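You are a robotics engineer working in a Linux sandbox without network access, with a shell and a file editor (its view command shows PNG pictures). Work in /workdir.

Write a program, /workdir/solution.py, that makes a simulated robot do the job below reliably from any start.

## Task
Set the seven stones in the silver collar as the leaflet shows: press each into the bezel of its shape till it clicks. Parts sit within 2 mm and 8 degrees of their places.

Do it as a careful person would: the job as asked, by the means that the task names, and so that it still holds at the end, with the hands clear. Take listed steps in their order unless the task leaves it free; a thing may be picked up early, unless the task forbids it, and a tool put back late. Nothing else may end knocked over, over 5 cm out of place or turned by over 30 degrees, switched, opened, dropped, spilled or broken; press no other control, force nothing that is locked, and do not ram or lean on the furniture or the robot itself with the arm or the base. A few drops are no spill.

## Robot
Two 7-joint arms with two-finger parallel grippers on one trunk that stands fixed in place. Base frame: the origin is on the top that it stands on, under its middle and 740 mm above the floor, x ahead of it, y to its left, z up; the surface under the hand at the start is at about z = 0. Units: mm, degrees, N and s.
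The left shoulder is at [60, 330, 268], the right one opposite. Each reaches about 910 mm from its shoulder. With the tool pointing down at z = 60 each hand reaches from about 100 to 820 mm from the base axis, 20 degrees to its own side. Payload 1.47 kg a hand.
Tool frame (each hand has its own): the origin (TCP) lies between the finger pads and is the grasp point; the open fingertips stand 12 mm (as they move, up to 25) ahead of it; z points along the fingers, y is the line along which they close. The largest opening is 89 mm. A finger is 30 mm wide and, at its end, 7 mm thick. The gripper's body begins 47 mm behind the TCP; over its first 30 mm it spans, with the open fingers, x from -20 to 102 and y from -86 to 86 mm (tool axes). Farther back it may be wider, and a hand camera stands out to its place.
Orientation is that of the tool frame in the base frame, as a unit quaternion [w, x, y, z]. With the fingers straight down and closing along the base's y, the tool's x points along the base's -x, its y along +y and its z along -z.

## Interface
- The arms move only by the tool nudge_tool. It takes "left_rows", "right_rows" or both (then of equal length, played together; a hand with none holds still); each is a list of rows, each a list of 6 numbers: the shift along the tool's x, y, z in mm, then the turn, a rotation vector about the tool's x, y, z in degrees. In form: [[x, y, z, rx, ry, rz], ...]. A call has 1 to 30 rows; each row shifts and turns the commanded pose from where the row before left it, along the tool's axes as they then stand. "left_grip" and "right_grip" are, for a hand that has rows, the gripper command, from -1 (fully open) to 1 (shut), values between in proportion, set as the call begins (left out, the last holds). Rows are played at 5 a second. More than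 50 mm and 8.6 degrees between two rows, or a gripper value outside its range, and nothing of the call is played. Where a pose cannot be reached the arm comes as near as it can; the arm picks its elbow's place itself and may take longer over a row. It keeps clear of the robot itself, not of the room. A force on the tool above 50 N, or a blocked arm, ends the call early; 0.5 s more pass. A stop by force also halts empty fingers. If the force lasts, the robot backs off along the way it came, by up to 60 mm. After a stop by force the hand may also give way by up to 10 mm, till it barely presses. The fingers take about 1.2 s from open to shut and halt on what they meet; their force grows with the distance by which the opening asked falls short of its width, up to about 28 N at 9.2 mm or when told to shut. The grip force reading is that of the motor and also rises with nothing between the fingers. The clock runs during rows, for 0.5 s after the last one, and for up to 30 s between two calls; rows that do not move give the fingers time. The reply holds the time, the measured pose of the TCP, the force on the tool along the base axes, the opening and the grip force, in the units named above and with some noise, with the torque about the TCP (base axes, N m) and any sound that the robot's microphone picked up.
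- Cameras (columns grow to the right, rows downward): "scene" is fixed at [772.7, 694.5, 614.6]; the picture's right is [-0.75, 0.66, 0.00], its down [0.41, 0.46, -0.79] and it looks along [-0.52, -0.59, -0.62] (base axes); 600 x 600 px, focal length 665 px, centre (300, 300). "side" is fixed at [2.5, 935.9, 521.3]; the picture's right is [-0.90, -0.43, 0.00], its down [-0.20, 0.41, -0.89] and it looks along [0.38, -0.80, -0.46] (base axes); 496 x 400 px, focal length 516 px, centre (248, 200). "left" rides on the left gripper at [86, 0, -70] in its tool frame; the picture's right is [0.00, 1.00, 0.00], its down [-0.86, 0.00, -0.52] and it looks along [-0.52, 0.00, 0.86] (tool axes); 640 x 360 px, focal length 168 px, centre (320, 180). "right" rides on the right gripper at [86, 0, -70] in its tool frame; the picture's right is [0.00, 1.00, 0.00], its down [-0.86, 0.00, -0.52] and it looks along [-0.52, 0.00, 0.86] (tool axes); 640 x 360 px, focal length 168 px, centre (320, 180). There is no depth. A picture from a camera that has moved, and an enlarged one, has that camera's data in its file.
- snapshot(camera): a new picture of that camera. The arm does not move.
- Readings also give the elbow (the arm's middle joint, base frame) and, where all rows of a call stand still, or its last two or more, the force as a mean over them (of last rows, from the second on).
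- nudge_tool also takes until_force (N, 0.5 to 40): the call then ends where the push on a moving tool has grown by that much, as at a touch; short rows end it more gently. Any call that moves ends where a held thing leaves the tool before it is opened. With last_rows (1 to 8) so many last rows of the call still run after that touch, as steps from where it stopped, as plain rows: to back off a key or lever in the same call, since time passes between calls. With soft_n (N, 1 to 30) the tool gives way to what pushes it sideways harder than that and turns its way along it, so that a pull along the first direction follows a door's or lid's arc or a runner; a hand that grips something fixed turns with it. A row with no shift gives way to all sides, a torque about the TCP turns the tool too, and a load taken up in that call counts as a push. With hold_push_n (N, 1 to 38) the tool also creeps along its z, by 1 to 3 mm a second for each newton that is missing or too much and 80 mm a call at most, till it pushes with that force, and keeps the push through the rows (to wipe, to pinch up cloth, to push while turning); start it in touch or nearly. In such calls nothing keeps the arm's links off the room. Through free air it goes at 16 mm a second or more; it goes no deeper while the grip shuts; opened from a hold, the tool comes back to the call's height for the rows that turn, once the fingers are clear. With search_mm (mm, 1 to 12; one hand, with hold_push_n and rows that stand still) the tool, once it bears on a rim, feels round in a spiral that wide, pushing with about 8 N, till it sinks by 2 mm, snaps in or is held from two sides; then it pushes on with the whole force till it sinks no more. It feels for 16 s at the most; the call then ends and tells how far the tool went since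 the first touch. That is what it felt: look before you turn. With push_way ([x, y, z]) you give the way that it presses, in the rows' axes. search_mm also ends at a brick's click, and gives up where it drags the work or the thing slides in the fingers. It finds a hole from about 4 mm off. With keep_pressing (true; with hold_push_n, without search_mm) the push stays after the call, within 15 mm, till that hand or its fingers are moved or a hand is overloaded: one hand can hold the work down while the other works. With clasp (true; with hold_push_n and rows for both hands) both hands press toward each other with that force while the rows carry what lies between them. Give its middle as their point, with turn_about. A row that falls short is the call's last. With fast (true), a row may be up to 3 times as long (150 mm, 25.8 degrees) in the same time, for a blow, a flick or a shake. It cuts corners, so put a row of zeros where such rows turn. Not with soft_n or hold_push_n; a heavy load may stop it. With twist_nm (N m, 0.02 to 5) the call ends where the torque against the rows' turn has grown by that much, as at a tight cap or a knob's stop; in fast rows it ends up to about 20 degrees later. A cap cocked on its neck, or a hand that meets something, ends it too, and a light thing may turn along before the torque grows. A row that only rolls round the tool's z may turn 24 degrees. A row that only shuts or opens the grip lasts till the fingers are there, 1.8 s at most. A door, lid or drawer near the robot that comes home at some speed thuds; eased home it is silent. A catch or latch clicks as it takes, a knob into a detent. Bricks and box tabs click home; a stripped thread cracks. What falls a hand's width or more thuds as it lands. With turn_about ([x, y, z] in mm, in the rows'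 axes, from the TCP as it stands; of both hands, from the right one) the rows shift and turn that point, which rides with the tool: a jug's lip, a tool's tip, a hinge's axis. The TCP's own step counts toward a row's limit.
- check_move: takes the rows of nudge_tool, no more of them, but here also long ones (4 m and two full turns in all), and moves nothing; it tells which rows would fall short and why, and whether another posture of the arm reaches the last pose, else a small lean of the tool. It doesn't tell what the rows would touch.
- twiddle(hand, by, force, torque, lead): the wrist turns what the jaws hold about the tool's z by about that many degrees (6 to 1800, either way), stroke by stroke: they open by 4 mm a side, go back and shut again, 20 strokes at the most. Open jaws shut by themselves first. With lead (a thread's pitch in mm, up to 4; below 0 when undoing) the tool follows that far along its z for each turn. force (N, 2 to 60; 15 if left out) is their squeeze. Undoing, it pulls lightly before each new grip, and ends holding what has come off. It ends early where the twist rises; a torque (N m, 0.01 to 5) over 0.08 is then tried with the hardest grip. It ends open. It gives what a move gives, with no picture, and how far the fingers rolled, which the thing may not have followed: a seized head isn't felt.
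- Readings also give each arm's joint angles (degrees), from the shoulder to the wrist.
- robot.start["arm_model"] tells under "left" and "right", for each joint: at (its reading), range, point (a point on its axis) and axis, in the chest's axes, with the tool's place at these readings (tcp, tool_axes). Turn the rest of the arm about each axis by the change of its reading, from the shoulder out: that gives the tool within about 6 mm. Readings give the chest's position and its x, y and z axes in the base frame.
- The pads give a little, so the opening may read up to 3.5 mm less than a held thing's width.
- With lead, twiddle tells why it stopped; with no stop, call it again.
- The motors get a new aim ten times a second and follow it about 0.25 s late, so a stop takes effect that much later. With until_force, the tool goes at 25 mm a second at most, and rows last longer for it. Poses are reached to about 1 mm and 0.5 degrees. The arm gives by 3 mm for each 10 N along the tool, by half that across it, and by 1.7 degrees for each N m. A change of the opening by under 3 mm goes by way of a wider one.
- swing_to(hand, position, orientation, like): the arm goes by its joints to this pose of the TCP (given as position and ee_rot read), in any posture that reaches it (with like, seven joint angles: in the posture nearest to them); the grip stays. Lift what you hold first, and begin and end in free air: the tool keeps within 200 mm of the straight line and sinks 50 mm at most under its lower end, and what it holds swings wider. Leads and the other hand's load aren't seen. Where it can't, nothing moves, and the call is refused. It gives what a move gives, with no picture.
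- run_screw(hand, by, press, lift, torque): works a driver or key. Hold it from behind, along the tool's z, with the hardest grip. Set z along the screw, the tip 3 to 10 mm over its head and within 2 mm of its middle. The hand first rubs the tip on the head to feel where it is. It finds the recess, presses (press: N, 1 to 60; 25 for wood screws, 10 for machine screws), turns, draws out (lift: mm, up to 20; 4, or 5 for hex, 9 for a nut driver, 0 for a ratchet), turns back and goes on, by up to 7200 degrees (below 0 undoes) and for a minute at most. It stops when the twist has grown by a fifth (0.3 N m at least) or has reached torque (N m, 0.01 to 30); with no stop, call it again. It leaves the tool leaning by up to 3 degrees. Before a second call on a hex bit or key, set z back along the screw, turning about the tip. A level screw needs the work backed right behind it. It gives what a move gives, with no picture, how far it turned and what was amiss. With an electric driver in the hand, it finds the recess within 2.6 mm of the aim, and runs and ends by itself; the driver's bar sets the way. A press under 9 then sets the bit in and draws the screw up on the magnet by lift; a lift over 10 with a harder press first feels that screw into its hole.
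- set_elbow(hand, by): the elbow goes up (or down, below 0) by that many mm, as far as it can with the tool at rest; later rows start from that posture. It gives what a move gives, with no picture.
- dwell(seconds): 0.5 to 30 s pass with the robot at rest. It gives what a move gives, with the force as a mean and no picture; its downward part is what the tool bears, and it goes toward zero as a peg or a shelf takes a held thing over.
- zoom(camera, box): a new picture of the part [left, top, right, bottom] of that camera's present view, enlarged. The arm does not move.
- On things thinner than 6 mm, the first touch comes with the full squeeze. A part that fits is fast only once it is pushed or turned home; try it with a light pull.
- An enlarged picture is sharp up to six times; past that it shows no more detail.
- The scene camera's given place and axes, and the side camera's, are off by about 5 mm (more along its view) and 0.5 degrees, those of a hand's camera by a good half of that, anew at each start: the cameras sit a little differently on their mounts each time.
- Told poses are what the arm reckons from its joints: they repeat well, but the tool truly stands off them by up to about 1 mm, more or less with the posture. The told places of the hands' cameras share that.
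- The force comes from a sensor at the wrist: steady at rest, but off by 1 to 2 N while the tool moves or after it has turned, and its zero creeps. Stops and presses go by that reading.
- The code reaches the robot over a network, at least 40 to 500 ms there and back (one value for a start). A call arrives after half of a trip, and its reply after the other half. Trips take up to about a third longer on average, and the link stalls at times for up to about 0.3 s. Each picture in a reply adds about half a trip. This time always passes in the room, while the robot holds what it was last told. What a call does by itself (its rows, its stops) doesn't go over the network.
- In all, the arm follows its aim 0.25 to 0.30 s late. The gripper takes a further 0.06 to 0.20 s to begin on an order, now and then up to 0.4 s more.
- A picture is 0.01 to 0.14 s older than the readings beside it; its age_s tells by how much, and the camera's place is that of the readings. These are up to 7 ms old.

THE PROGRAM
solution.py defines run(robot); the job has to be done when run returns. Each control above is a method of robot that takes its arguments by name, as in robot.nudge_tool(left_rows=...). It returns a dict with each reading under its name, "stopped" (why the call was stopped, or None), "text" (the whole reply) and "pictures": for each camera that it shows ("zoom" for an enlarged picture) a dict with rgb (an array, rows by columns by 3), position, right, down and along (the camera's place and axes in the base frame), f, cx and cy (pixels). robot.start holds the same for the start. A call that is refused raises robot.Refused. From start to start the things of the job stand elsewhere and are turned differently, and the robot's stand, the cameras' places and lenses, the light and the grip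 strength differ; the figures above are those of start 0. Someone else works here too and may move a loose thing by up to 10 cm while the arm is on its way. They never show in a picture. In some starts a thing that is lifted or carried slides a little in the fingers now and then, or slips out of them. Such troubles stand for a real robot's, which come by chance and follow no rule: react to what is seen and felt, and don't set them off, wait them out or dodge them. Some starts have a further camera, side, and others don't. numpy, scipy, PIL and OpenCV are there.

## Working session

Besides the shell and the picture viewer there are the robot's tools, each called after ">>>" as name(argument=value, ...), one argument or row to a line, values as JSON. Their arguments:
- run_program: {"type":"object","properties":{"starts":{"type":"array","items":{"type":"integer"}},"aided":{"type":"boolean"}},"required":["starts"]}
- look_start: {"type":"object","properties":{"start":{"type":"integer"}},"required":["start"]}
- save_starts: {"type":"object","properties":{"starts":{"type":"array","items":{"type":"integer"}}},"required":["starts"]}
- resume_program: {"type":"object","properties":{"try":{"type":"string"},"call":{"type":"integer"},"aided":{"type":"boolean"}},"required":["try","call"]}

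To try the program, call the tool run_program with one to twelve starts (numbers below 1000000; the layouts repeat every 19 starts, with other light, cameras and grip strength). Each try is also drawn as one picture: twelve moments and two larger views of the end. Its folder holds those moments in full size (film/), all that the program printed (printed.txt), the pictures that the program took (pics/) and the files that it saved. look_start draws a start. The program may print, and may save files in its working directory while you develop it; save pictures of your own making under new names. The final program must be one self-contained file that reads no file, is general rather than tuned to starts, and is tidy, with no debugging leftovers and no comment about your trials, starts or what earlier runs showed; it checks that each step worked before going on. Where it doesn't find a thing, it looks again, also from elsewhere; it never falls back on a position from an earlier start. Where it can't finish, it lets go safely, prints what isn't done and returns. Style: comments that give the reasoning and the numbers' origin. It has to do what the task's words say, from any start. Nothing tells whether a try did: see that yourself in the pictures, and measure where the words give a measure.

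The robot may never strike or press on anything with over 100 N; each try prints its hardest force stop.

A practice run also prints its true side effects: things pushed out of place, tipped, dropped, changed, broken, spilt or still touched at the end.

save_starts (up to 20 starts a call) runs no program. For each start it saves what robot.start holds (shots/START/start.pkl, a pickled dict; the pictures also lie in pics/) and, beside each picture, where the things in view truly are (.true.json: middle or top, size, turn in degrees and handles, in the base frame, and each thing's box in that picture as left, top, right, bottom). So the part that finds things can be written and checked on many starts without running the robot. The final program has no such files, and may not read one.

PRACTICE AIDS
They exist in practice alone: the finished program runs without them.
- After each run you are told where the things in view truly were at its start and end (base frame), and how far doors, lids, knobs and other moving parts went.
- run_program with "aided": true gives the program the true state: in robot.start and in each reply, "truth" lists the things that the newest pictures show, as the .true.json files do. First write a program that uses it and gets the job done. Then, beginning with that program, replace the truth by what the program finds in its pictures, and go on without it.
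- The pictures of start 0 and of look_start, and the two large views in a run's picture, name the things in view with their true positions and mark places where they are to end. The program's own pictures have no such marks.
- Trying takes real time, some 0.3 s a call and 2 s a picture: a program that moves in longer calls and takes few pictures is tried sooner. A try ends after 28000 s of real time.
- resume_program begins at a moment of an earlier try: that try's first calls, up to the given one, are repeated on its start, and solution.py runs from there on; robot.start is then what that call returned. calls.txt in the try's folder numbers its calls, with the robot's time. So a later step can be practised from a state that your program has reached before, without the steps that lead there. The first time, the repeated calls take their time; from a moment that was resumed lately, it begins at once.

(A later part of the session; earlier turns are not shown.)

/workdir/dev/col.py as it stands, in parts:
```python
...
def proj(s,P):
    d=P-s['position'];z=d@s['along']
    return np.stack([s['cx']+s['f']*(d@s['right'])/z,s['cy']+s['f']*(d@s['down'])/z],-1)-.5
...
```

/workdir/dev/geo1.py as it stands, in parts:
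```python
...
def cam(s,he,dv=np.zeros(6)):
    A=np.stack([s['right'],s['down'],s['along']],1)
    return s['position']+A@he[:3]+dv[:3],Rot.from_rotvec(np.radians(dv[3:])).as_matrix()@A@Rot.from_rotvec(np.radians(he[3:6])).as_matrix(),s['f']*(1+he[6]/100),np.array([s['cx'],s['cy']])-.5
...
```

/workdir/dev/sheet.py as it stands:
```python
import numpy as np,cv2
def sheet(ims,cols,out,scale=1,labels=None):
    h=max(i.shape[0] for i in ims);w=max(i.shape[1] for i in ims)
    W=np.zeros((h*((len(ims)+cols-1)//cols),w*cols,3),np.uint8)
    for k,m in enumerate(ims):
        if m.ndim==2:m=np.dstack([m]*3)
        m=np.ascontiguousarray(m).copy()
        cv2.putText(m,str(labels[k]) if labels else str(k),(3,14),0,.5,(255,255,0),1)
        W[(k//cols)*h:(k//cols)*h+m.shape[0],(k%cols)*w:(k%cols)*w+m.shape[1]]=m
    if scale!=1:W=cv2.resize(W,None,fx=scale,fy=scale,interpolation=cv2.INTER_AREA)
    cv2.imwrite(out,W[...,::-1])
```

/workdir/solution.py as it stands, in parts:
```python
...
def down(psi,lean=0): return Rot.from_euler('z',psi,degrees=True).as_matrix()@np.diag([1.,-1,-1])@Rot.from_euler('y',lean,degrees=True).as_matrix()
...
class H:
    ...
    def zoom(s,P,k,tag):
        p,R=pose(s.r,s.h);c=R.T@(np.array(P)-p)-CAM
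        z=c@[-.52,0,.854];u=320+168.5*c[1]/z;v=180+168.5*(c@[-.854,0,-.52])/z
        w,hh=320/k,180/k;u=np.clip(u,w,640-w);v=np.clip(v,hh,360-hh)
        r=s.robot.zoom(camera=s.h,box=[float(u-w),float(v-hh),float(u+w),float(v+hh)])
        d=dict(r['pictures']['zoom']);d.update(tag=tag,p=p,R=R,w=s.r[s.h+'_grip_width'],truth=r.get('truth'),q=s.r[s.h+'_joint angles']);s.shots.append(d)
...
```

View /workdir/dev/a.png

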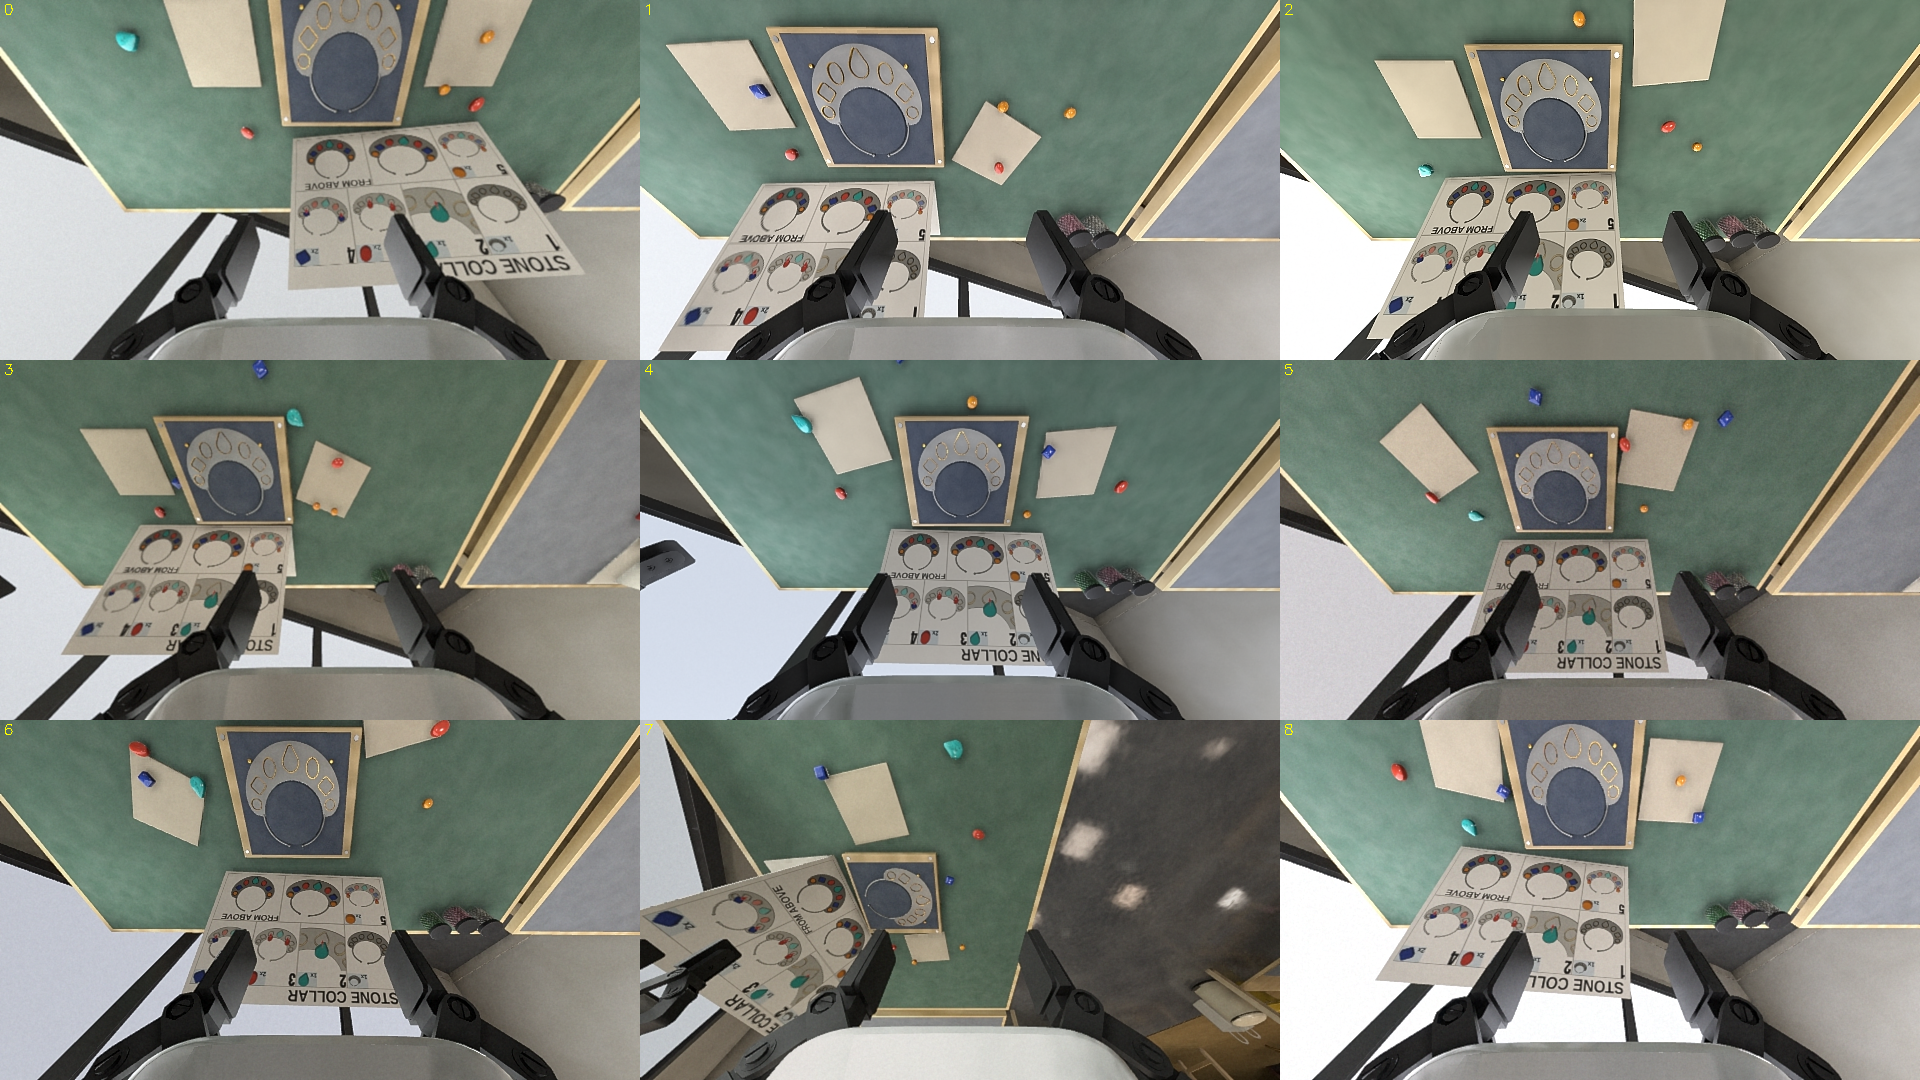

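```bash
cd /workdir/dev; cat > geo3.py <<'E'
from geo1 import *
import col,json
he=np.load('he0.npy')
def load(f):
    s={k:(np.array(v) if isinstance(v,list) else v) for k,v in json.load(open(f+'.json')).items()};s['rgb']=cv2.imread(f+'.png')[...,::-1].copy();return s
C=[s for s in L if s['tag']=='collar'];F=[s for s in L if s['tag']=='finger'];Q=[s for s in L if s['tag']=='square']
O=np.array([301.5,169.8,0])
def rect(x0,x1,y,z): return np.array([[x0,-y,z],[x1,-y,z],[x1,y,z],[x0,y,z]])
def circ(x,y,r,z): return np.c_[U*r+[x,y],np.full(72,z)]
shapes=[rect(-46.5,183.5,125,20),rect(-40.5,177.5,109,21.4),circ(88.5,0,59,26.4),circ(59,0,[88,94.5],24),circ(-1,78,3,29),circ(-1,-78,3,29)]
def draw(m,c,P,colr=(255,0,255)):
    P=np.concatenate([np.linspace(a,b,30) for a,b in zip(P,np.roll(P,-1,0))]);P=P[((P-c[0])@c[1][:,2])>20]
    cv2.polylines(m,[(proj(c,P)*16).astype(np.int32)],False,colr,1,cv2.LINE_AA,4)
ims=[]
for s in (C[1],C[9],C[10],C[8],F[-1],Q[3]):
    m=s['rgb'].copy()
    for P in shapes: draw(m,cam(s,he),P+O)
    ims.append(m)
R=Rot.from_euler('z',4,degrees=True)
for f,h in (('../runs/002_start0/pics/010_zoom',he),('../runs/002_start0/pics/001_zoom',he*0),('../runs/002_start0/pics/000_right',he*0)):
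    s=load(f);m=s['rgb'].copy()
    for run,cl in ((135,(255,0,255)),(170,(0,255,255))):
        draw(m,cam(s,h),R.apply([[-96.5,-210,0],[-96.5,210,0],[run-96.5,210,265],[run-96.5,-210,265]])+[597,224,0],cl)
    draw(m,cam(s,h),R.apply(rect(-96.5,96.5,210,0))+[597,224,0],(255,255,0))
    ims.append(m)
sheet(ims,3,'a.png')
E
python3 geo3.py
```

```text
(no output)
```

View /workdir/dev/a.png

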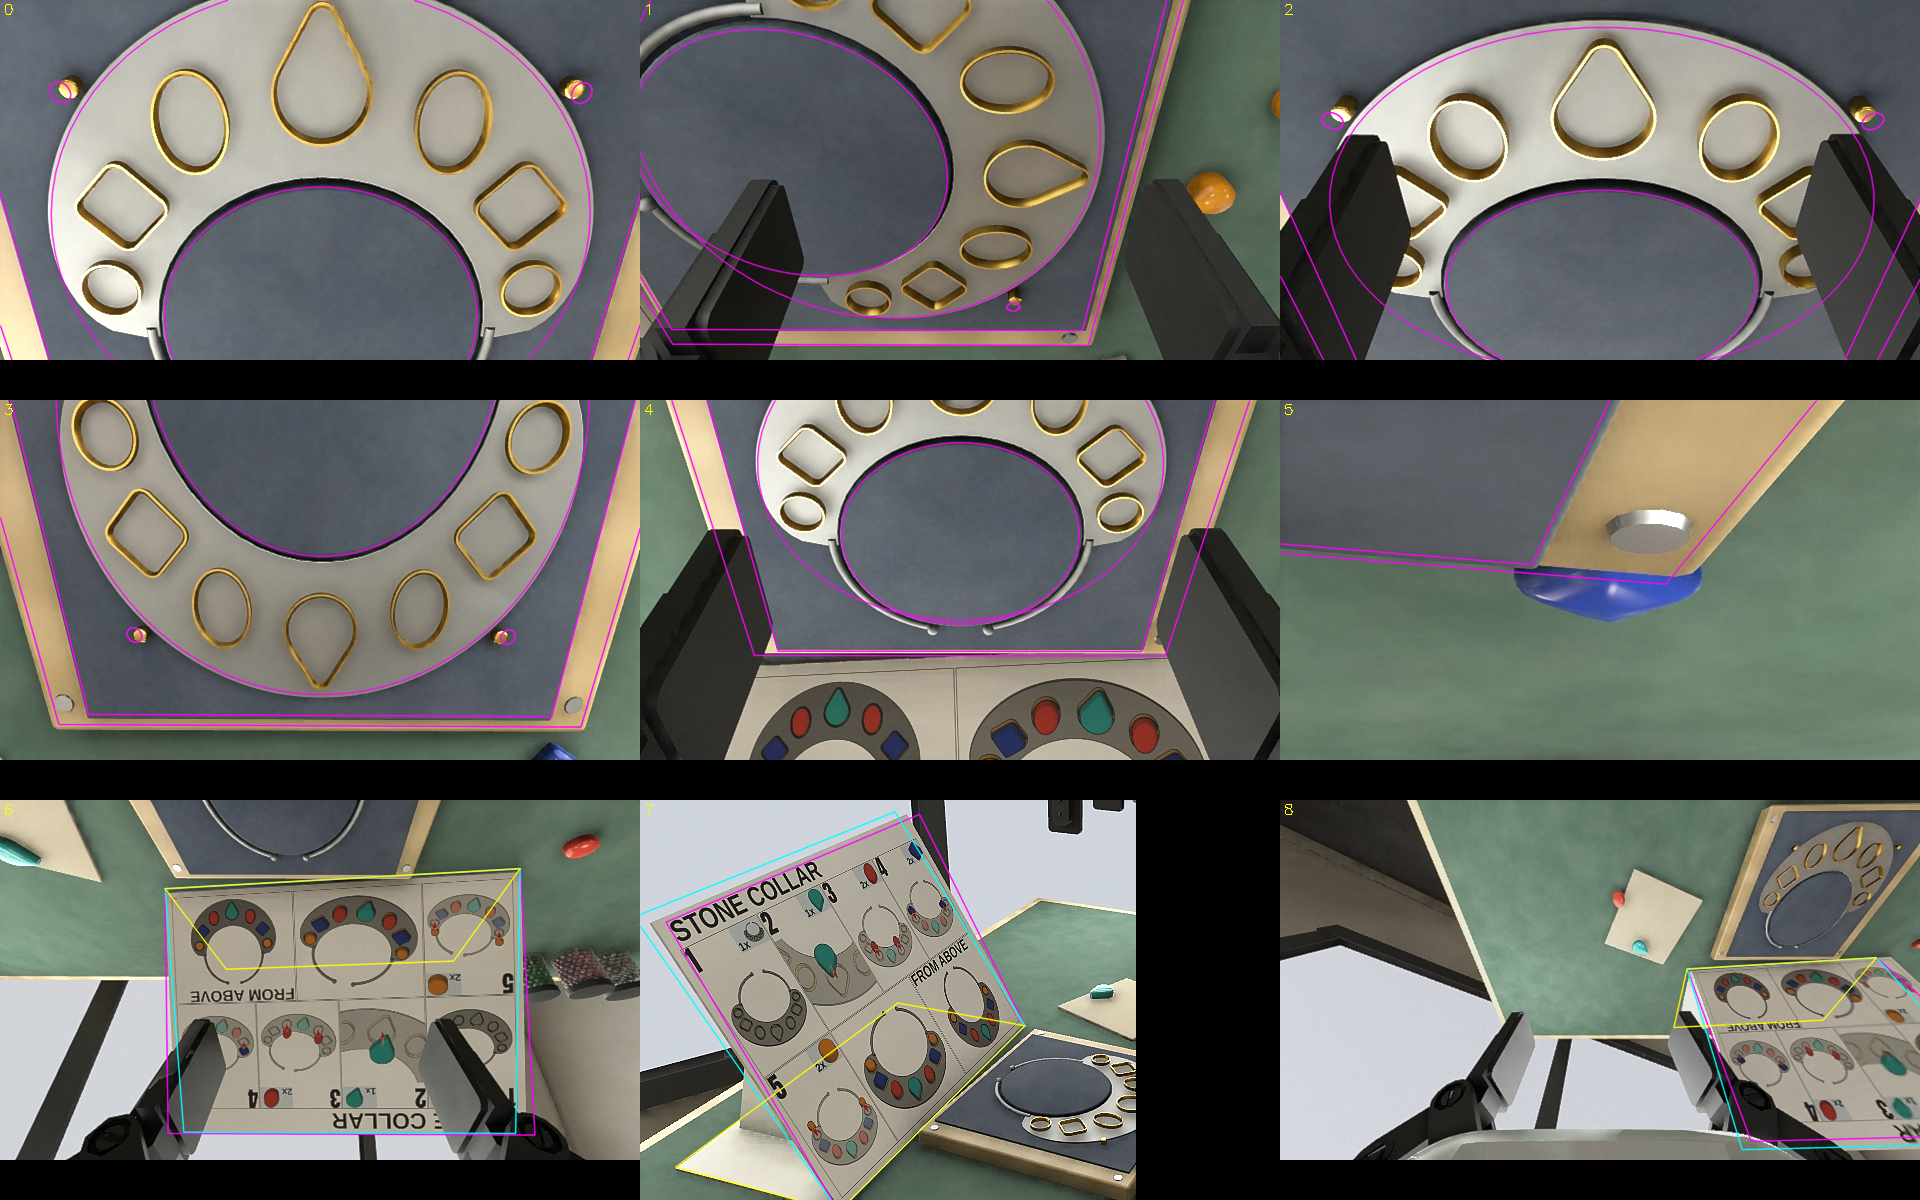

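```bash
mkdir -p /workdir/src; cd /workdir/src; cat > 1_model.py <<'E'
"""Set the seven stones in the silver collar, in the leaflet's order.

Both hands look over the table from above and calibrate their cameras on the
collar. Then each stone is measured from close by, gripped high on its wall,
lined up with its bezel by sight and pressed in till it clicks. A stone that
cannot be gripped that way where it lies is first laid on the flat disc in the
middle of the board. Units: mm, degrees, N. A pose is a 4 x 4 matrix.
"""
from dataclasses import dataclass, field
from itertools import product

import cv2
import numpy as np
from numpy.linalg import inv, norm
from scipy.ndimage import gaussian_filter1d, map_coordinates
from scipy.spatial.transform import Rotation


class Setback(Exception):
    """A step did not work out; the job looks again and tries anew."""


# ---------------------------------------------------------------- geometry

def frame(shift=(0, 0, 0), turn=(0, 0, 0)):
    pose = np.eye(4)
    pose[:3, :3] = cv2.Rodrigues(np.radians(np.asarray(turn, float)))[0]
    pose[:3, 3] = shift
    return pose


def level(x, y, z, yaw):
    return frame((x, y, z), (0, 0, yaw))


def raised(pose, height):
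    return frame((0, 0, height)) @ pose


def place(pose, points):
    return np.asarray(points, float) @ pose[:3, :3].T + pose[:3, 3]


def step_between(a, b):
    """The shift and turn that lead from pose a to pose b, in a's axes."""
    step = inv(a) @ b
    return np.r_[step[:3, 3], Rotation.from_matrix(step[:3, :3]).as_rotvec(degrees=True)]


def turn_onto(a, b):
    """The shortest turn that takes direction a to direction b."""
    axis = np.cross(a, b)
    return axis / max(norm(axis), 1e-9) * np.degrees(np.arctan2(norm(axis), np.dot(a, b)))


def bearing(vector):
    return np.degrees(np.arctan2(vector[1], vector[0]))


def heading(angle):
    angle = np.radians(angle)
    return np.stack([np.cos(angle), np.sin(angle)], -1)


def wrap(angle, period=360):
    return (angle + period / 2) % period - period / 2


def tilt_of(pose):
    return np.degrees(np.arccos(np.clip(pose[2, 2], -1, 1)))


def at_height(outline, z):
    return np.c_[outline, np.full(len(outline), float(z))]


def lattice(*axes):
    return np.stack(np.meshgrid(*axes, indexing="ij"), -1).reshape(-1, len(axes)).astype(float)


def solve(misfit, x, spread, rounds=5):
    """Gauss-Newton with Cauchy weights; spread is how far each unknown may stray from 0."""
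    prior = np.diag(1 / np.square(spread, dtype=float))
    for _ in range(rounds):
        r = misfit(x)
        slope = np.stack([(misfit(x + d) - r) / 1e-3 for d in 1e-3 * np.eye(len(x))], 1)
        weighted = slope.T / (1 + r * r)
        x = x - np.linalg.solve(weighted @ slope + prior, weighted @ r + prior @ x)
    return x


# ---------------------------------------------------------------- the parts
# All sizes are the parts' own, measured in close pictures and by touch.

NORMALS = heading(np.arange(3.75, 360, 7.5))
WALL, TOP = 8.5, 12.6       # a stone is an upright wall with a low dome on it
MIDDLE = np.array([0, 0, 6.0])
RIM, RIM_WIDTH = 3.5, 1.8   # a bezel's height, and how much wider it is than its stone
SYMMETRY = {"teardrop": 360, "oval": 180, "square": 90, "round": 15}


def outline_of(kind):
    """For each of NORMALS, the stone's outermost point that way."""
    if kind == "round":
        return 9 * NORMALS
    if kind == "oval":
        return NORMALS * [14 ** 2, 10 ** 2] / norm(NORMALS * [14, 10], axis=1)[:, None]
    if kind == "square":    # 21 wide, with corners of radius 3
        return 7.5 * np.sign(NORMALS) + 3 * NORMALS
    belly, point = 13.5 * NORMALS, 3 * NORMALS - [20.5, 0]
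    return np.where(((point - belly) * NORMALS).sum(1, keepdims=True) > 0, point, belly)


def body_of(outline):
    dome = [at_height(outline * c, WALL + (TOP - WALL) * s) for c, s in heading(np.arange(0, 90, 20))]
    return np.vstack([at_height(outline, 0)] + dome)


OUTLINE = {kind: outline_of(kind) for kind in SYMMETRY}
BODY = {kind: body_of(OUTLINE[kind]) for kind in SYMMETRY}


class Seat:
    """A bezel: the pose of its stone and its own outer wall, in the collar's frame."""

    def __init__(self, kind, x, y, yaw=0):
        self.kind, self.pose = kind, level(x, y, 0, yaw)
        outer = OUTLINE[kind] + RIM_WIDTH * NORMALS
        self.wall = place(self.pose, np.vstack([at_height(outer, 0), at_height(outer, RIM)]))
        self.stone = place(self.pose, BODY[kind])


# The collar's frame lies on the floor of the teardrop's bezel, with x toward the
# neck opening. The seats are listed in the order of the leaflet's steps.
SEATS = [Seat("teardrop", 0, 0),
         Seat("oval", 8.8, 40.9), Seat("oval", 8.8, -40.9),
         Seat("square", 36.7, 66.9, 45), Seat("square", 36.7, -66.9, 45),
         Seat("round", 68.5, 76.2), Seat("round", 68.5, -76.2)]
FLOOR, BOARD_TOP, DISC_TOP, MAT_TOP = 24.0, 21.6, 25.4, 5.0     # heights over the table
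BOARD = lattice([-48, 185], [-127, 127])
PLATE = NORMALS * [89, 95.5] + [58, 0]
DISC_MIDDLE, DISC_RADIUS = np.array([88.0, 0]), 60
PINS = [3.5 * NORMALS + [-1.5, side * 77] for side in (1, -1)]

# The leaflet's frame lies in the middle of its foot, with x toward its back.
LEAFLET_HALF, LEAFLET_DEPTH, LEAFLET_TOP, LEAFLET_RUN = 210, 193, 265, 153
LEAFLET = np.array([(x, y, z) for y in (-LEAFLET_HALF, LEAFLET_HALF)
                    for x, z in ((0, 0), (LEAFLET_DEPTH, 0), (LEAFLET_RUN, LEAFLET_TOP))], float)

# ---------------------------------------------------------------- the hand

OPEN = 88.9
DOWN = frame(turn=(180, 0, 0))      # fingers down, camera toward +x
# The hand camera's nominal place in the tool's frame, from the robot's description.
CAMERA = np.array([[0, -.855, -.519, 86], [1, 0, 0, 0], [0, -.519, .855, -70], [0, 0, 0, 1]])
HOUSING = np.vstack([lattice([-38, 0, 38], [-30, 0, 30], [-150, -100, -55]),
                     lattice([-20, 20], [-60, 60], [-150, -100, -55]),
                     lattice([65, 88, 110], [-24, 0, 24], [-110, -85, -60])])


def tip_length(opening):
    """How far the fingertips stand ahead of the TCP: they swing on links 55 long."""
    return np.sqrt(55 ** 2 - (opening / 2 - 9) ** 2) - 29.7


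def finger_points(shut, opened, margin=0):
    """Points on all that the two fingers sweep between two openings, in the tool's frame."""
    tip, wide = tip_length(shut), 15 + margin
    # A finger is 30 wide with rounded corners, 7 thick at its end and thicker from 18 up.
    edge = [(x, 0) for x in np.linspace(4 - wide, wide - 4, 9)]
    edge += [(side * (wide - cut), up) for side in (1, -1) for cut, up in ((1.2, 1.2), (0, 4), (0, 10))]
    end = [(x, y, tip - up) for x, up in edge for y in np.linspace(shut / 2, opened / 2 + 7 + margin, 5)]
    root = [(x, opened / 2 + out + margin, tip - up)
            for x in (-wide, 0, wide) for out, up in ((14, 18), (25, 38), (42, 68))]
    one = np.array(end + root)
    return np.vstack([one, one * [1, -1, 1]])


def finger_blocks(opening):
    """Convex blocks that cover the fingers in the hand's own picture."""
    tip, half = tip_length(opening), opening / 2
    blocks = [lattice([-16, 16], [half - .4, half + 8], [-50, tip + .5]),
              lattice([-16, 16], [half, half + 15], [-50, tip - 14]),
              lattice([-18, 18], [half, half + 45], [-50, tip - 34])]
    return [block * [1, side, 1] for block in blocks for side in (1, -1)]


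E
cat > 2_vision.py <<'E'
# ---------------------------------------------------------------- pictures
# A pixel's tint is (log red/green, log blue/green, log green), less that of the
# green table in the same camera. That takes out the camera's and the light's cast.

TABLE, PAPER, WOOD, VELVET, SILVER = (0, 0), (.25, .02), (.33, -.17), (.12, .24), (.22, .08)
STONE_TINT = {      # each limit lies about halfway between the stone and its nearest background
    "teardrop": lambda red, blue: (red < -.16) & (blue > -.12) & (blue < .36),
    "oval": lambda red, blue: (red > .55) & (blue > -.1 - .3 * red),
    "square": lambda red, blue: (blue > .43) & (red < .35),
    "round": lambda red, blue: (red > .36) & (blue < -.36) & (blue < -.1 - .4 * red),
}


class View:
    """A picture, its camera, and a mask of what is known to stand in the way."""

    def __init__(self, picture, table_tint=0, mount=np.eye(4)):
        told = np.eye(4)
        told[:3] = np.stack([picture[key] for key in ("right", "down", "along", "position")], 1)
        self.pose = told @ mount
        self.from_base = inv(self.pose)
        self.f, self.centre = picture["f"], np.array([picture["cx"], picture["cy"]]) - .5
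        smooth = cv2.GaussianBlur(np.asarray(picture["rgb"], np.float32), (0, 0), .7)
        red, green, blue = np.log(smooth + 6).transpose(2, 0, 1)    # + 6 calms the grain in the dark
        self.tint = np.dstack([red - green, blue - green, green]) - np.float32(table_tint)
        self.hidden = np.zeros(red.shape, bool)

    def pixels(self, in_camera):
        return self.centre + self.f * in_camera[..., :2] / np.maximum(in_camera[..., 2:], 1)

    def project(self, points):
        return self.pixels(place(self.from_base, points))

    def scale_at(self, point):
        """Pixels per mm there."""
        return self.f / max(place(self.from_base, point)[2], 1)

    def rays(self, pixels):
        flat = (np.asarray(pixels, float) - self.centre) / self.f
        rays = flat @ self.pose[:3, :2].T + self.pose[:3, 2]
        return rays / norm(rays, axis=-1, keepdims=True)

    def cover(self, bodies):
        """The pixels that these convex bodies cover."""
        mask = np.zeros(self.hidden.shape, np.uint8)
        for body in bodies:
            corners = np.clip(self.project(body), -2e4, 2e4).round().astype(np.int32)
            cv2.fillConvexPoly(mask, cv2.convexHull(corners), 1)
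        return mask > 0

    def read(self, image, pixels):
        """The image's values at these pixels; nan where hidden or outside the picture."""
        image = np.where(self.hidden, np.nan, image)
        return map_coordinates(image, [pixels[..., 1], pixels[..., 0]], order=1, cval=np.nan)

    def likeness(self, tint, tolerance=.09):
        return np.exp(-np.square(self.tint[..., :2] - tint).sum(-1) / tolerance ** 2)

    def stone_mask(self, kind):
        return STONE_TINT[kind](self.tint[..., 0], self.tint[..., 1]) & ~self.hidden


def best_match(views, patches, origin, xs, ys, yaws):
    """Search a level thing's pose about origin, coarse to fine. Returns it and its score.

    A patch is (points on the thing, the tint to be seen there, a weight).
    """
    maps = [[view.likeness(tint) for view in views] for _, tint, _ in patches]
    axes = [np.asarray(axis, float) for axis in (xs, ys, yaws)]
    for _ in range(3):
        tried = lattice(*axes)
        poses = np.array([origin @ level(x, y, 0, yaw) for x, y, yaw in tried])
        score = 0
        for (points, _, weight), images in zip(patches, maps):
            moved = points @ poses[:, :3, :3].transpose(0, 2, 1) + poses[:, None, :3, 3]
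            seen = np.hstack([view.read(image, view.project(moved)) for view, image in zip(views, images)])
            # What is mostly out of sight must not win by a few lucky points.
            score = score + weight * np.nansum(seen, 1) / np.maximum(np.isfinite(seen).sum(1), len(points))
        best = np.argmax(score)
        axes = [at + (axis[1] - axis[0]) * np.linspace(-1.5, 1.5, 9) for at, axis in zip(tried[best], axes)]
    return poses[best], score[best]


def find_board(views):
    """The collar's rough pose, from the pattern of velvet, wood and silver; or None."""
    grid = lattice(np.arange(60, 900, 5), np.arange(-700, 700, 5), [BOARD_TOP])
    velvet = np.fmax.reduce([view.read(view.likeness(VELVET), view.project(grid)) for view in views])
    share = cv2.blur(np.nan_to_num(velvet).reshape(-1, 280), (40, 40)).ravel()
    cloth = lattice(np.arange(-34, 178, 14), np.arange(-98, 99, 14))
    silver = ((norm((cloth - PLATE.mean(0)) / np.ptp(PLATE, axis=0), axis=1) < .5)
              & (norm(cloth - DISC_MIDDLE, axis=1) > DISC_RADIUS) & (cloth[:, 0] < DISC_MIDDLE[0]))
    patches = [(at_height(cloth[silver], 0), SILVER, 1), (at_height(cloth[~silver], 0), VELVET, 1),
               (lattice(np.arange(-25, 170, 15), [-119, 119], [-4]), WOOD, 1)]
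    found = []
    for _ in range(3):      # the room holds other bluish surfaces too
        x, y, _ = grid[np.argmax(share)]
        share[norm(grid[:, :2] - [x, y], axis=1) < 200] = 0
        middle = np.r_[BOARD.mean(0), 0]
        centred = [(points - middle, tint, weight) for points, tint, weight in patches]
        near = np.arange(-36, 37, 9)
        pose, score = best_match(views, centred, frame((x, y, FLOOR)), near, near, np.arange(0, 360, 6))
        found.append((score, pose @ frame(-middle)))
    score, pose = max(found, key=lambda item: item[0])
    return pose if score > 1.2 else None


def find_leaflet(views, collar):
    """The leaflet's pose behind the collar: paper inside its lower edges, none outside; or None."""
    def border(inset):
        foot = [(inset, y) for y in np.linspace(-200, 200, 15)]
        sides = [(up, side * (LEAFLET_HALF - inset)) for side in (1, -1) for up in (15, 40, 65, 90)]
        slope = np.array([LEAFLET_RUN, 0, LEAFLET_TOP]) / np.hypot(LEAFLET_RUN, LEAFLET_TOP)
        return np.array([(slope * up if up > 0 else np.array([up, 0, 0])) + [0, y, 0] for up, y in foot + sides])

    patches = [(border(4), PAPER, 1), (border(-5), PAPER, -1), (border(18), TABLE, -1)]
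    pose, score = best_match(views, patches, raised(collar, -FLOOR), np.arange(150, 381, 10),
                             np.arange(-260, 261, 13), np.arange(-28, 29, 4))
    return pose if score > .35 else None


def spot_stones(view, site):
    """All blobs of a stone's colour and size: (kind, middle, how telling the sighting is)."""
    known = [place(site.leaflet, LEAFLET)]     # it has stones printed on it
    known += [place(site.collar, np.vstack([seat.stone, seat.wall])) for seat in site.filled]
    free = ~view.cover(known)
    plain = np.maximum(view.likeness(TABLE, .13), view.likeness(PAPER, .13))
    eye, found = view.pose[:3, 3], []
    for kind, outline in OUTLINE.items():
        mask = (view.stone_mask(kind) & free).astype(np.uint8)
        if kind == "round":     # the bezels have its colour, but are thin
            size = int(np.clip(5 * view.scale_at(site.collar[:3, 3]), 2, 25)) | 1
            thick = cv2.morphologyEx(mask, cv2.MORPH_OPEN, cv2.getStructuringElement(cv2.MORPH_ELLIPSE, (size, size)))
            mask = np.where(view.cover([site.board_block()]), thick, mask)
        _, _, stats, middles = cv2.connectedComponentsWithStats(mask)
        for count, middle in zip(stats[1:, cv2.CC_STAT_AREA], middles[1:]):
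            ray = view.rays(middle)
            if count < 6 or ray[2] > -.25:
                continue
            point = eye + ray * (FLOOR + 7 - eye[2]) / ray[2]
            on_board = site.on_board(point, -3)
            if not on_board:
                point = eye + ray * (9 - eye[2]) / ray[2]
            area = count / view.scale_at(point) ** 2 * (ray @ view.pose[:3, 2])
            size = area / cv2.contourArea(outline.astype(np.float32))
            around = view.read(plain, view.project(at_height(point[:2] + 30 * NORMALS, 2)))
            if .35 < size < 2.4 and site.in_reach(point) and (on_board or np.mean(around > .4) > .25):
                found.append((kind, point, np.sqrt(count) * min(size, 1)))
    return found


# ---------------------------------------------------------------- fitting outlines

EDGE_NOISE = .15    # mm: about a pixel of an enlarged hand picture


def gold_edge(red, blue, _light):
    """Along lines that lead outward: where yellow ends."""
    return -gaussian_filter1d(np.clip(red - blue, 0, 1.1), 2, order=1)


def stone_edge(kind):
    def strength(red, blue, light):
        """Along lines that lead outward: sharp changes, with none of the stone's colour beyond.

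        Colour alone won't do: the polished walls mirror what they stand on.
        """
        change = norm([gaussian_filter1d(c, 1.5, order=1) for c in (red, blue, .5 * light)], axis=0)
        own = STONE_TINT[kind](red, blue)
        beyond = np.cumsum(own[:, ::-1], 1)[:, ::-1]
        return change / (1 + np.square(beyond / 8))
    return strength


def find_edges(view, body, to_camera, reach, strength):
    """Points on a convex body's outline, their normals, and the edges found within reach of them."""
    flat = view.pixels(place(to_camera, body))
    hull = cv2.convexHull(flat.astype(np.float32), returnPoints=False)[:, 0]
    hull = np.r_[hull, hull[0]]
    scale = view.f / max(place(to_camera, body.mean(0))[2], 30)
    sides = np.diff(flat[hull], axis=0)
    run = np.r_[0, np.cumsum(norm(sides, axis=1))]
    stops = np.linspace(0, run[-1], 64, endpoint=False)
    points = np.stack([np.interp(stops, run, axis) for axis in body[hull].T], 1)
    normals = sides[np.searchsorted(run, stops, "right") - 1, ::-1] * [1, -1]
    normals /= norm(normals, axis=1, keepdims=True)
    offsets = np.arange(-reach * scale - 1, reach * scale + 1.1, .5)
    lines = view.pixels(place(to_camera, points))[:, None] + offsets[:, None] * normals[:, None]
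    tints = np.array([view.read(view.tint[..., c], lines) for c in range(3)])
    seen = np.isfinite(tints).all((0, 2))
    edges = strength(*np.nan_to_num(tints)) * np.exp(-.5 * np.square(offsets / offsets[0]))
    targets = lines[np.arange(len(lines)), edges.argmax(1)]
    # A line with no more than grain on it counts as a miss, far enough off to have no pull.
    faint = edges.max(1) < .008
    targets[faint] += 30 * scale * normals[faint]
    return points[seen], normals[seen] / scale, targets[seen]


def fit_edges(views, bodies, to_cameras, spread, reaches, strength):
    """Fit the unknowns x of to_cameras(x), the bodies' pose in each view, to the edges seen.

    Returns x and the share of the visible outline that then lies on an edge.
    """
    x = np.zeros(len(spread))
    for reach in reaches:
        found = [[np.concatenate(part) for part in zip(*(find_edges(view, body, pose, reach, strength)
                                                         for body in bodies))]
                 for view, pose in zip(views, to_cameras(x))]

        def misfit(x, found=found):
            return np.concatenate([((view.pixels(place(pose, points)) - targets) * normals).sum(1)
                                   for view, pose, (points, normals, targets) in zip(views, to_cameras(x), found)])

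        if len(misfit(x)) < 12:
            return x, 0
        noise = max(EDGE_NOISE, reach / 5)
        x = solve(lambda x: misfit(x) / noise, x, spread)
    return x, np.mean(abs(misfit(x)) < 2 * EDGE_NOISE)


def stone_blob(view, kind, near, site):
    """The convex outline of the stone that shows closest to that point, as rays; or None."""
    scale = view.scale_at(near)
    filled = view.cover([place(site.collar, seat.stone) for seat in site.filled])
    mask = (view.stone_mask(kind) & ~filled).astype(np.uint8)
    # Closing mends highlights; opening removes the bezels and what they mirror.
    for operation, mm in ((cv2.MORPH_CLOSE, .6), (cv2.MORPH_OPEN, 5 if site.on_board(near, 0) else 1.5)):
        size = int(mm * scale) | 1
        mask = cv2.morphologyEx(mask, operation, cv2.getStructuringElement(cv2.MORPH_ELLIPSE, (size, size)))
    blobs = [blob[:, 0] for blob in cv2.findContours(mask, cv2.RETR_EXTERNAL, cv2.CHAIN_APPROX_NONE)[0]
             if cv2.contourArea(blob) > 90 * scale ** 2]
    if not blobs:
        return None
    blob = min(blobs, key=lambda blob: norm(blob.mean(0) - view.project(near)))
    return view.rays(cv2.convexHull(blob)[:, 0])


def rough_poses(views, blobs, kind):
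    """The poses that best explain the blobs: one upright, one on its side, one upside down."""
    eyes = [view.pose[:3, 3] for view in views]
    sights = [(blob.min(0) + blob.max(0)) / norm(blob.min(0) + blob.max(0)) for blob in blobs]
    across = [np.eye(3) - np.outer(sight, sight) for sight in sights]
    middle = np.linalg.solve(sum(across), sum(a @ eye for a, eye in zip(across, eyes)))
    cameras = [inv(frame(eye, turn_onto([0, 0, 1], sight))) for eye, sight in zip(eyes, sights)]

    def extents(points, eye):
        """How far the points' outline reaches along each of NORMALS, in mm at the stone."""
        return (points[:, :2] / points[:, 2:] @ NORMALS.T).max(0) * norm(middle - eye)

    seen = np.array([extents(blob @ camera[:3, :3].T, eye) for blob, camera, eye in zip(blobs, cameras, eyes)])
    body = BODY[kind] - MIDDLE

    def misfit(pose):
        gaps = np.array([extents(place(camera @ pose, body), eye) for camera, eye in zip(cameras, eyes)]) - seen
        shifts = gaps @ NORMALS * 2 / len(NORMALS)      # each view may be off as a whole
        return np.r_[(gaps - shifts @ NORMALS.T).ravel() / .4, shifts.ravel()]

    poses = []
    for tilts in ((0, 15, 30), (60, 90, 120), (155, 180)):
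        tried = [frame(middle, np.r_[tilt * heading(way), 0]) @ level(0, 0, 0, spin) for tilt in tilts
                 for way in np.linspace(0, 360, 1 + int(18 * np.sin(np.radians(tilt))), endpoint=False)
                 for spin in range(0, SYMMETRY[kind], 15)]
        start = min(tried, key=lambda pose: np.log1p(np.square(misfit(pose) / 2)).sum())
        x = solve(lambda x: misfit(start @ frame(x[:3], x[3:])), np.zeros(6), [5, 5, 5, 15, 15, 15])
        poses.append(start @ frame(x[:3], x[3:]) @ frame(-MIDDLE))
    return poses


def refine_stone(views, kind, pose, spread, reaches):
    """Fit a stone's pose to its edges; spread is the doubt in its six degrees of freedom."""
    def moved(x):
        return pose @ frame(MIDDLE + x[:3], x[3:6]) @ frame(-MIDDLE)

    def to_cameras(x):      # the arm's own error differs a little from view to view
        return [view.from_base @ frame(slack) @ moved(x) for view, slack in zip(views, x[6:].reshape(-1, 3))]

    slack = [.3 if len(views) > 1 else .001] * 3 * len(views)
    x, share = fit_edges(views, [BODY[kind]], to_cameras, list(spread) + slack, reaches, stone_edge(kind))
    return moved(x), share


def measure_stone(views, kind, near, site):
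    """The full pose of the stone seen near that point from two or more sides; or None."""
    blobs = [stone_blob(view, kind, near, site) for view in views]
    if any(blob is None for blob in blobs):
        return None
    fits = [refine_stone(views, kind, pose, [3, 3, 3, 10, 10, 10], (2, 1.2, .7, .7))
            for pose in rough_poses(views, blobs, kind)]
    free = fits[0][0]
    flat = level(*place(free, MIDDLE) - MIDDLE, bearing(free[:, 0]))
    fits.append(refine_stone(views, kind, flat, [3, 3, 3, .001, .001, 10], (2, 1.2, .7, .7)))
    # Stones mostly lie flat, seldom overturned, and never float.
    merits = [share + bonus - .05 * max(site.misfit_to_ground(place(pose, BODY[kind])) - 1.2, 0)
              for (pose, share), bonus in zip(fits, (0, -.08, -.08, .06))]
    pose, share = fits[np.argmax(merits)]
    return pose if share > .45 else None


E
cat > 3_arm.py <<'E'
# ---------------------------------------------------------------- the workplace

@dataclass(eq=False)
class Stone:
    """A loose stone, where it was last seen."""
    kind: str
    middle: np.ndarray
    weight: float
    failed_arms: list = field(default_factory=list)


class Site:
    """What stands where, and a map of heights over the table with a cell for each mm."""
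    CORNER, CELLS = np.array([-200, -1000]), (1300, 2000)

    def __init__(self, collar, leaflet, shoulders):
        self.collar = self.board = collar
        self.leaflet, self.shoulders = leaflet, shoulders
        self.filled, self.stones = [], []
        self.mats = np.zeros(self.CELLS, np.float32)
        self.heights = None
        self.redraw()

    def in_reach(self, point):
        return point[0] > -30 and min(norm(point[:2] - shoulder) for shoulder in self.shoulders) < 900

    def on_board(self, point, margin):
        local = place(inv(self.board), point)[:2]
        return bool(np.all((local > BOARD.min(0) - margin) & (local < BOARD.max(0) + margin)))

    def board_block(self):
        return place(self.board, np.vstack([at_height(BOARD, -FLOOR), at_height(BOARD, 0)]))

    def cells(self, points):
        index = np.round(np.asarray(points)[..., :2] - self.CORNER).astype(int)
        index = np.clip(index, 0, np.array(self.CELLS) - 1)
        return index[..., 0], index[..., 1]

    def note_mats(self, views, stone):
        """Tell mat from bare table around a stone, and fill in what the stone hides."""
        span = np.arange(-45, 46)
        points = lattice(span, span, [MAT_TOP / 2]) + np.r_[np.round(stone.middle[:2]), 0]
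        mat = table = 0
        for view in views:
            own = cv2.dilate(view.stone_mask(stone.kind).astype(np.uint8), None,
                             iterations=int(2 * view.scale_at(stone.middle)) + 1) > 0
            pixels = view.project(points)
            mat = mat + np.nan_to_num(view.read(view.likeness(PAPER, .12) * ~own, pixels))
            table = table + np.nan_to_num(view.read(view.likeness(TABLE, .12) * ~own, pixels))
        lead = (mat - table).reshape(len(span), -1)
        lead = cv2.GaussianBlur(lead, (0, 0), 1) + .1 * cv2.GaussianBlur(lead, (0, 0), 7)
        self.mats[self.cells(points)] = MAT_TOP * (lead.ravel() > 0)

    def redraw(self, without=None):
        """Draw the height map anew, leaving out the stone that is being handled."""
        shapes = [(place(self.board, at_height(outline, 0)), top) for outline, top in (
            (BOARD, BOARD_TOP), (PLATE, FLOOR), (DISC_MIDDLE + (DISC_RADIUS + 6) * NORMALS, DISC_TOP),
            (PINS[0], FLOOR + RIM), (PINS[1], FLOOR + RIM))]
        shapes += [(place(self.collar, seat.wall), FLOOR + RIM) for seat in SEATS]
        shapes += [(place(self.collar, seat.stone), FLOOR + TOP) for seat in self.filled]
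        shapes += [(stone.middle[:2] + (np.ptp(OUTLINE[stone.kind][:, 0]) / 2 + 3) * NORMALS, stone.middle[2] + 10)
                   for stone in self.stones if stone is not without]
        self.heights = self.mats.copy()
        for points, top in sorted(shapes, key=lambda shape: shape[1]):
            corners = np.stack(self.cells(points)[::-1], 1).astype(np.int32)
            cv2.fillConvexPoly(self.heights, cv2.convexHull(corners), float(top))

    def headroom(self, points):
        """The least height of these points over what lies beneath them."""
        return (points[:, 2] - self.heights[self.cells(points)]).min()

    def misfit_to_ground(self, body):
        """How far a body floats over, or is sunk in, the ground. Edges in the map may be 3 off."""
        ground = np.array([self.heights[self.cells(body[:, :2] + 3 * way)] for way in NORMALS[::6]])
        floating, sunk = (body[:, 2] - ground.max(0)).min(), (ground.min(0) - body[:, 2]).max()
        hollow = RIM if self.on_board(body.mean(0), 0) else 0      # the map has the bezels solid
        return max(floating, sunk - hollow, 0)

    def leaflet_gap(self, points):
        x, y, z = place(inv(self.leaflet), points).T
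        before = (z * LEAFLET_RUN - x * LEAFLET_TOP) / np.hypot(LEAFLET_RUN, LEAFLET_TOP)
        section = np.max([before, -x, x - LEAFLET_DEPTH, z - LEAFLET_TOP, 0 * x], 0)
        return np.hypot(section, np.maximum(abs(y) - LEAFLET_HALF, 0)).min()

    def clear_of_robot(self, points):
        """Whether the points keep off the arms' columns and the post between them."""
        low = points[points[:, 2] < 330, :2]
        columns = [(shoulder, 72) for shoulder in self.shoulders] + [(0, 50)]
        return all(np.all(norm(low - axis, axis=1) > radius) for axis, radius in columns)


# ---------------------------------------------------------------- the arms

STILL = [[0.0] * 6]


class Arm:
    """One arm: its readings, its camera, and paths that keep off the things on the table.

    Paths are straight in the arm's own terms (reach, swing about the shoulder, height,
    roll of the camera away from outward, two tilts). So the hand goes round the arm's
    column, and the wrist never rolls through its stop, which lies toward the shoulder.
    """

    def __init__(self, robot, side):
        self.robot, self.side, self.reply = robot, side, robot.start
        self.aim = self.pose
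        self.sounds = []
        model = robot.start["arm_model"][side]
        chest = np.eye(4)
        chest[:3] = np.c_[np.transpose(robot.start["chest axes"]), robot.start["chest position"]]
        self.zero, self.limits = np.array(model["at"]), np.array(model["range"])
        self.points, self.axes = place(chest, model["point"]), np.array(model["axis"]) @ chest[:3, :3].T
        self.zero_tool = self.pose
        self.shoulder = self.points[0, :2]
        self.roll_sign = -np.sign(self.axes[6] @ self.zero_tool[:3, 2])
        # At rest the hand is high over its own side, and its camera looks across the table.
        self.rest = self.from_terms([280, 0, 420, 90 * np.sign(self.shoulder[1]), 0, 0])
        self.mount = np.eye(4)
        self.lens = View(robot.start["pictures"][side])
        self.table_tint = self.find_table_tint(self.lens)

    @staticmethod
    def find_table_tint(view):
        """The table is the greenest large surface below the hand."""
        pixels = view.project(lattice(np.arange(100, 600, 10), np.arange(-420, 420, 10), [0]))
        tints = np.stack([view.read(view.tint[..., c], pixels) for c in range(3)], 1)
        tints = tints[np.isfinite(tints[:, 0])]
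        paleness = tints[:, 0] + tints[:, 1]
        return np.median(tints[paleness < np.percentile(paleness, 10) + .12], 0)

    # Readings

    @property
    def pose(self):
        w, x, y, z = self.reply[self.side + "_ee_rot"]
        return frame(self.reply[self.side + "_position"], Rotation.from_quat([x, y, z, w]).as_rotvec(degrees=True))

    @property
    def joints(self):
        return np.array(self.reply[self.side + "_joint angles"], float)

    @property
    def opening(self):
        return self.reply[self.side + "_grip_width"]

    def look(self, points):
        """A new picture, enlarged to hold these points; it is sharp up to six times."""
        size = np.array(self.lens.hidden.shape[::-1])
        pixels = np.clip(self.lens.pixels(place(inv(self.pose @ CAMERA @ self.mount), points)), 0, size)
        half = size / 2 * np.clip((np.ptp(pixels, axis=0) / size).max(), 1 / 6, .9)
        middle = np.clip((pixels.min(0) + pixels.max(0)) / 2, half, size - half)
        reply = self.robot.zoom(camera=self.side, box=np.r_[middle - half, middle + half].round(2).tolist())
        self.listen(reply)
        view = View(reply["pictures"]["zoom"], self.table_tint, self.mount)
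        view.hidden = view.cover([place(self.pose, block) for block in finger_blocks(self.opening)])
        return view

    def listen(self, reply):
        heard = str(reply.get("heard", ""))
        self.sounds += sorted((word for word in ("snap", "click", "pop") if word in heard), key=heard.rfind)

    # Planning

    def to_terms(self, pose):
        out = pose[:2, 3] - self.shoulder
        local = level(0, 0, 0, -bearing(out)) @ pose
        tilt = turn_onto([0, 0, -1], local[:3, 2])
        return np.r_[norm(out), bearing(out), pose[2, 3], bearing((frame(turn=-tilt) @ local)[:, 0]), tilt[:2]]

    def from_terms(self, terms):
        reach, swing, z, roll, *tilt = terms
        return level(*self.shoulder, 0, swing) @ frame((reach, 0, z), (*tilt, 0)) @ level(0, 0, 0, roll) @ DOWN

    @staticmethod
    def easy_lean(reach):
        """Upright, the elbow is folded at a reach of 235 and straight at 700; beyond, the hand leans."""
        return .225 * max(240 - reach, 0) - min(.28 * max(reach - 680, 0), 50)

    def links(self, joints):
        """The joints' points and axes and the tool's pose at these angles."""
        moved, points, axes = np.eye(4), [], []
        for point, axis, angle in zip(self.points, self.axes, joints - self.zero):
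            points.append(place(moved, point))
            axes.append(moved[:3, :3] @ axis)
            joint = frame(turn=axis * angle)
            joint[:3, 3] = point - joint[:3, :3] @ point
            moved = moved @ joint
        return np.array(points), np.array(axes), moved @ self.zero_tool

    def posture(self, pose, joints, site):
        """The angles near these that give the pose with the elbow up; None if strained or unclear."""
        for _ in range(12):
            points, axes, tool = self.links(joints)
            turn = cv2.Rodrigues(pose[:3, :3] @ tool[:3, :3].T)[0].ravel()
            miss = np.r_[(pose[:3, 3] - tool[:3, 3]) / 200, turn]     # 200 mm weigh as one radian
            if norm(miss) < .005:
                break
            slope = np.vstack([np.cross(axes, tool[:3, 3] - points).T / 200, axes.T])
            back = slope.T @ inv(slope @ slope.T + 1e-3 * np.eye(6))
            relax = -.1 * np.radians(joints) * [0, 0, 1, 0, 0, 0, 0]
            change = back @ miss + relax - back @ slope @ relax
            joints = joints + np.degrees(change) * min(1, .4 / abs(change).max())
        else:
            return None
        if np.any(joints < self.limits[:, 0] + 3) or np.any(joints > self.limits[:, 1] - 3):
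            return None
        wrist = place(pose, [0, 0, -247])
        spine = np.vstack([np.linspace(points[3], points[4], 8), np.linspace(wrist, points[6], 3)])
        return joints if site.leaflet_gap(spine) > 75 else None     # the links are up to 60 in radius

    def follow(self, poses, joints, site, opening, headroom=None):
        """The angles after going through these poses; None if the arm can't, or would touch something."""
        hand = np.vstack([finger_points(opening, opening), HOUSING])
        for pose in poses:
            points = place(pose, hand)
            if (site.leaflet_gap(points) < 8 or not site.clear_of_robot(points)
                    or headroom is not None and site.headroom(points) < headroom):
                return None
        for pose in poses:
            joints = self.posture(pose, joints, site)
            if joints is None:
                break
        return joints

    def stretch(self, corners):
        """Poses along straight lines between terms, a row (50 mm, 8.6 degrees) apart at most."""
        poses = []
        for a, b in zip(corners, corners[1:]):
            coarse = [self.from_terms(terms) for terms in np.linspace(a, b, 7)]
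            steps = np.array([step_between(p, q) for p, q in zip(coarse, coarse[1:])])
            count = 6 * max(norm(steps[:, :3], axis=1).max() / 40, norm(steps[:, 3:], axis=1).max() / 8)
            poses += [self.from_terms(terms) for terms in np.linspace(a, b, int(count) + 2)[1:]]
        return poses

    def route(self, start, goal, joints, site, opening, headroom):
        """A clear path and the angles at its end, or None: direct, else drawn in and then also higher."""
        a, b = self.to_terms(start), self.to_terms(goal)
        ways = [[]]
        for z in (0, 150, 340):
            near_a, near_b = (np.r_[290, end[1], max(end[2], z), end[3], 0, 0] for end in (a, b))
            over_a, over_b = (np.r_[end[:2], max(end[2] + 30, z), end[3:]] for end in (a, b))
            ways += [[near_a], [near_b], [near_a, near_b], [over_a, over_b]]
        for way in ways:
            poses = self.stretch([a, *way, b])
            end = self.follow(poses, joints, site, opening, headroom)
            if end is not None:
                return poses, end
        return None

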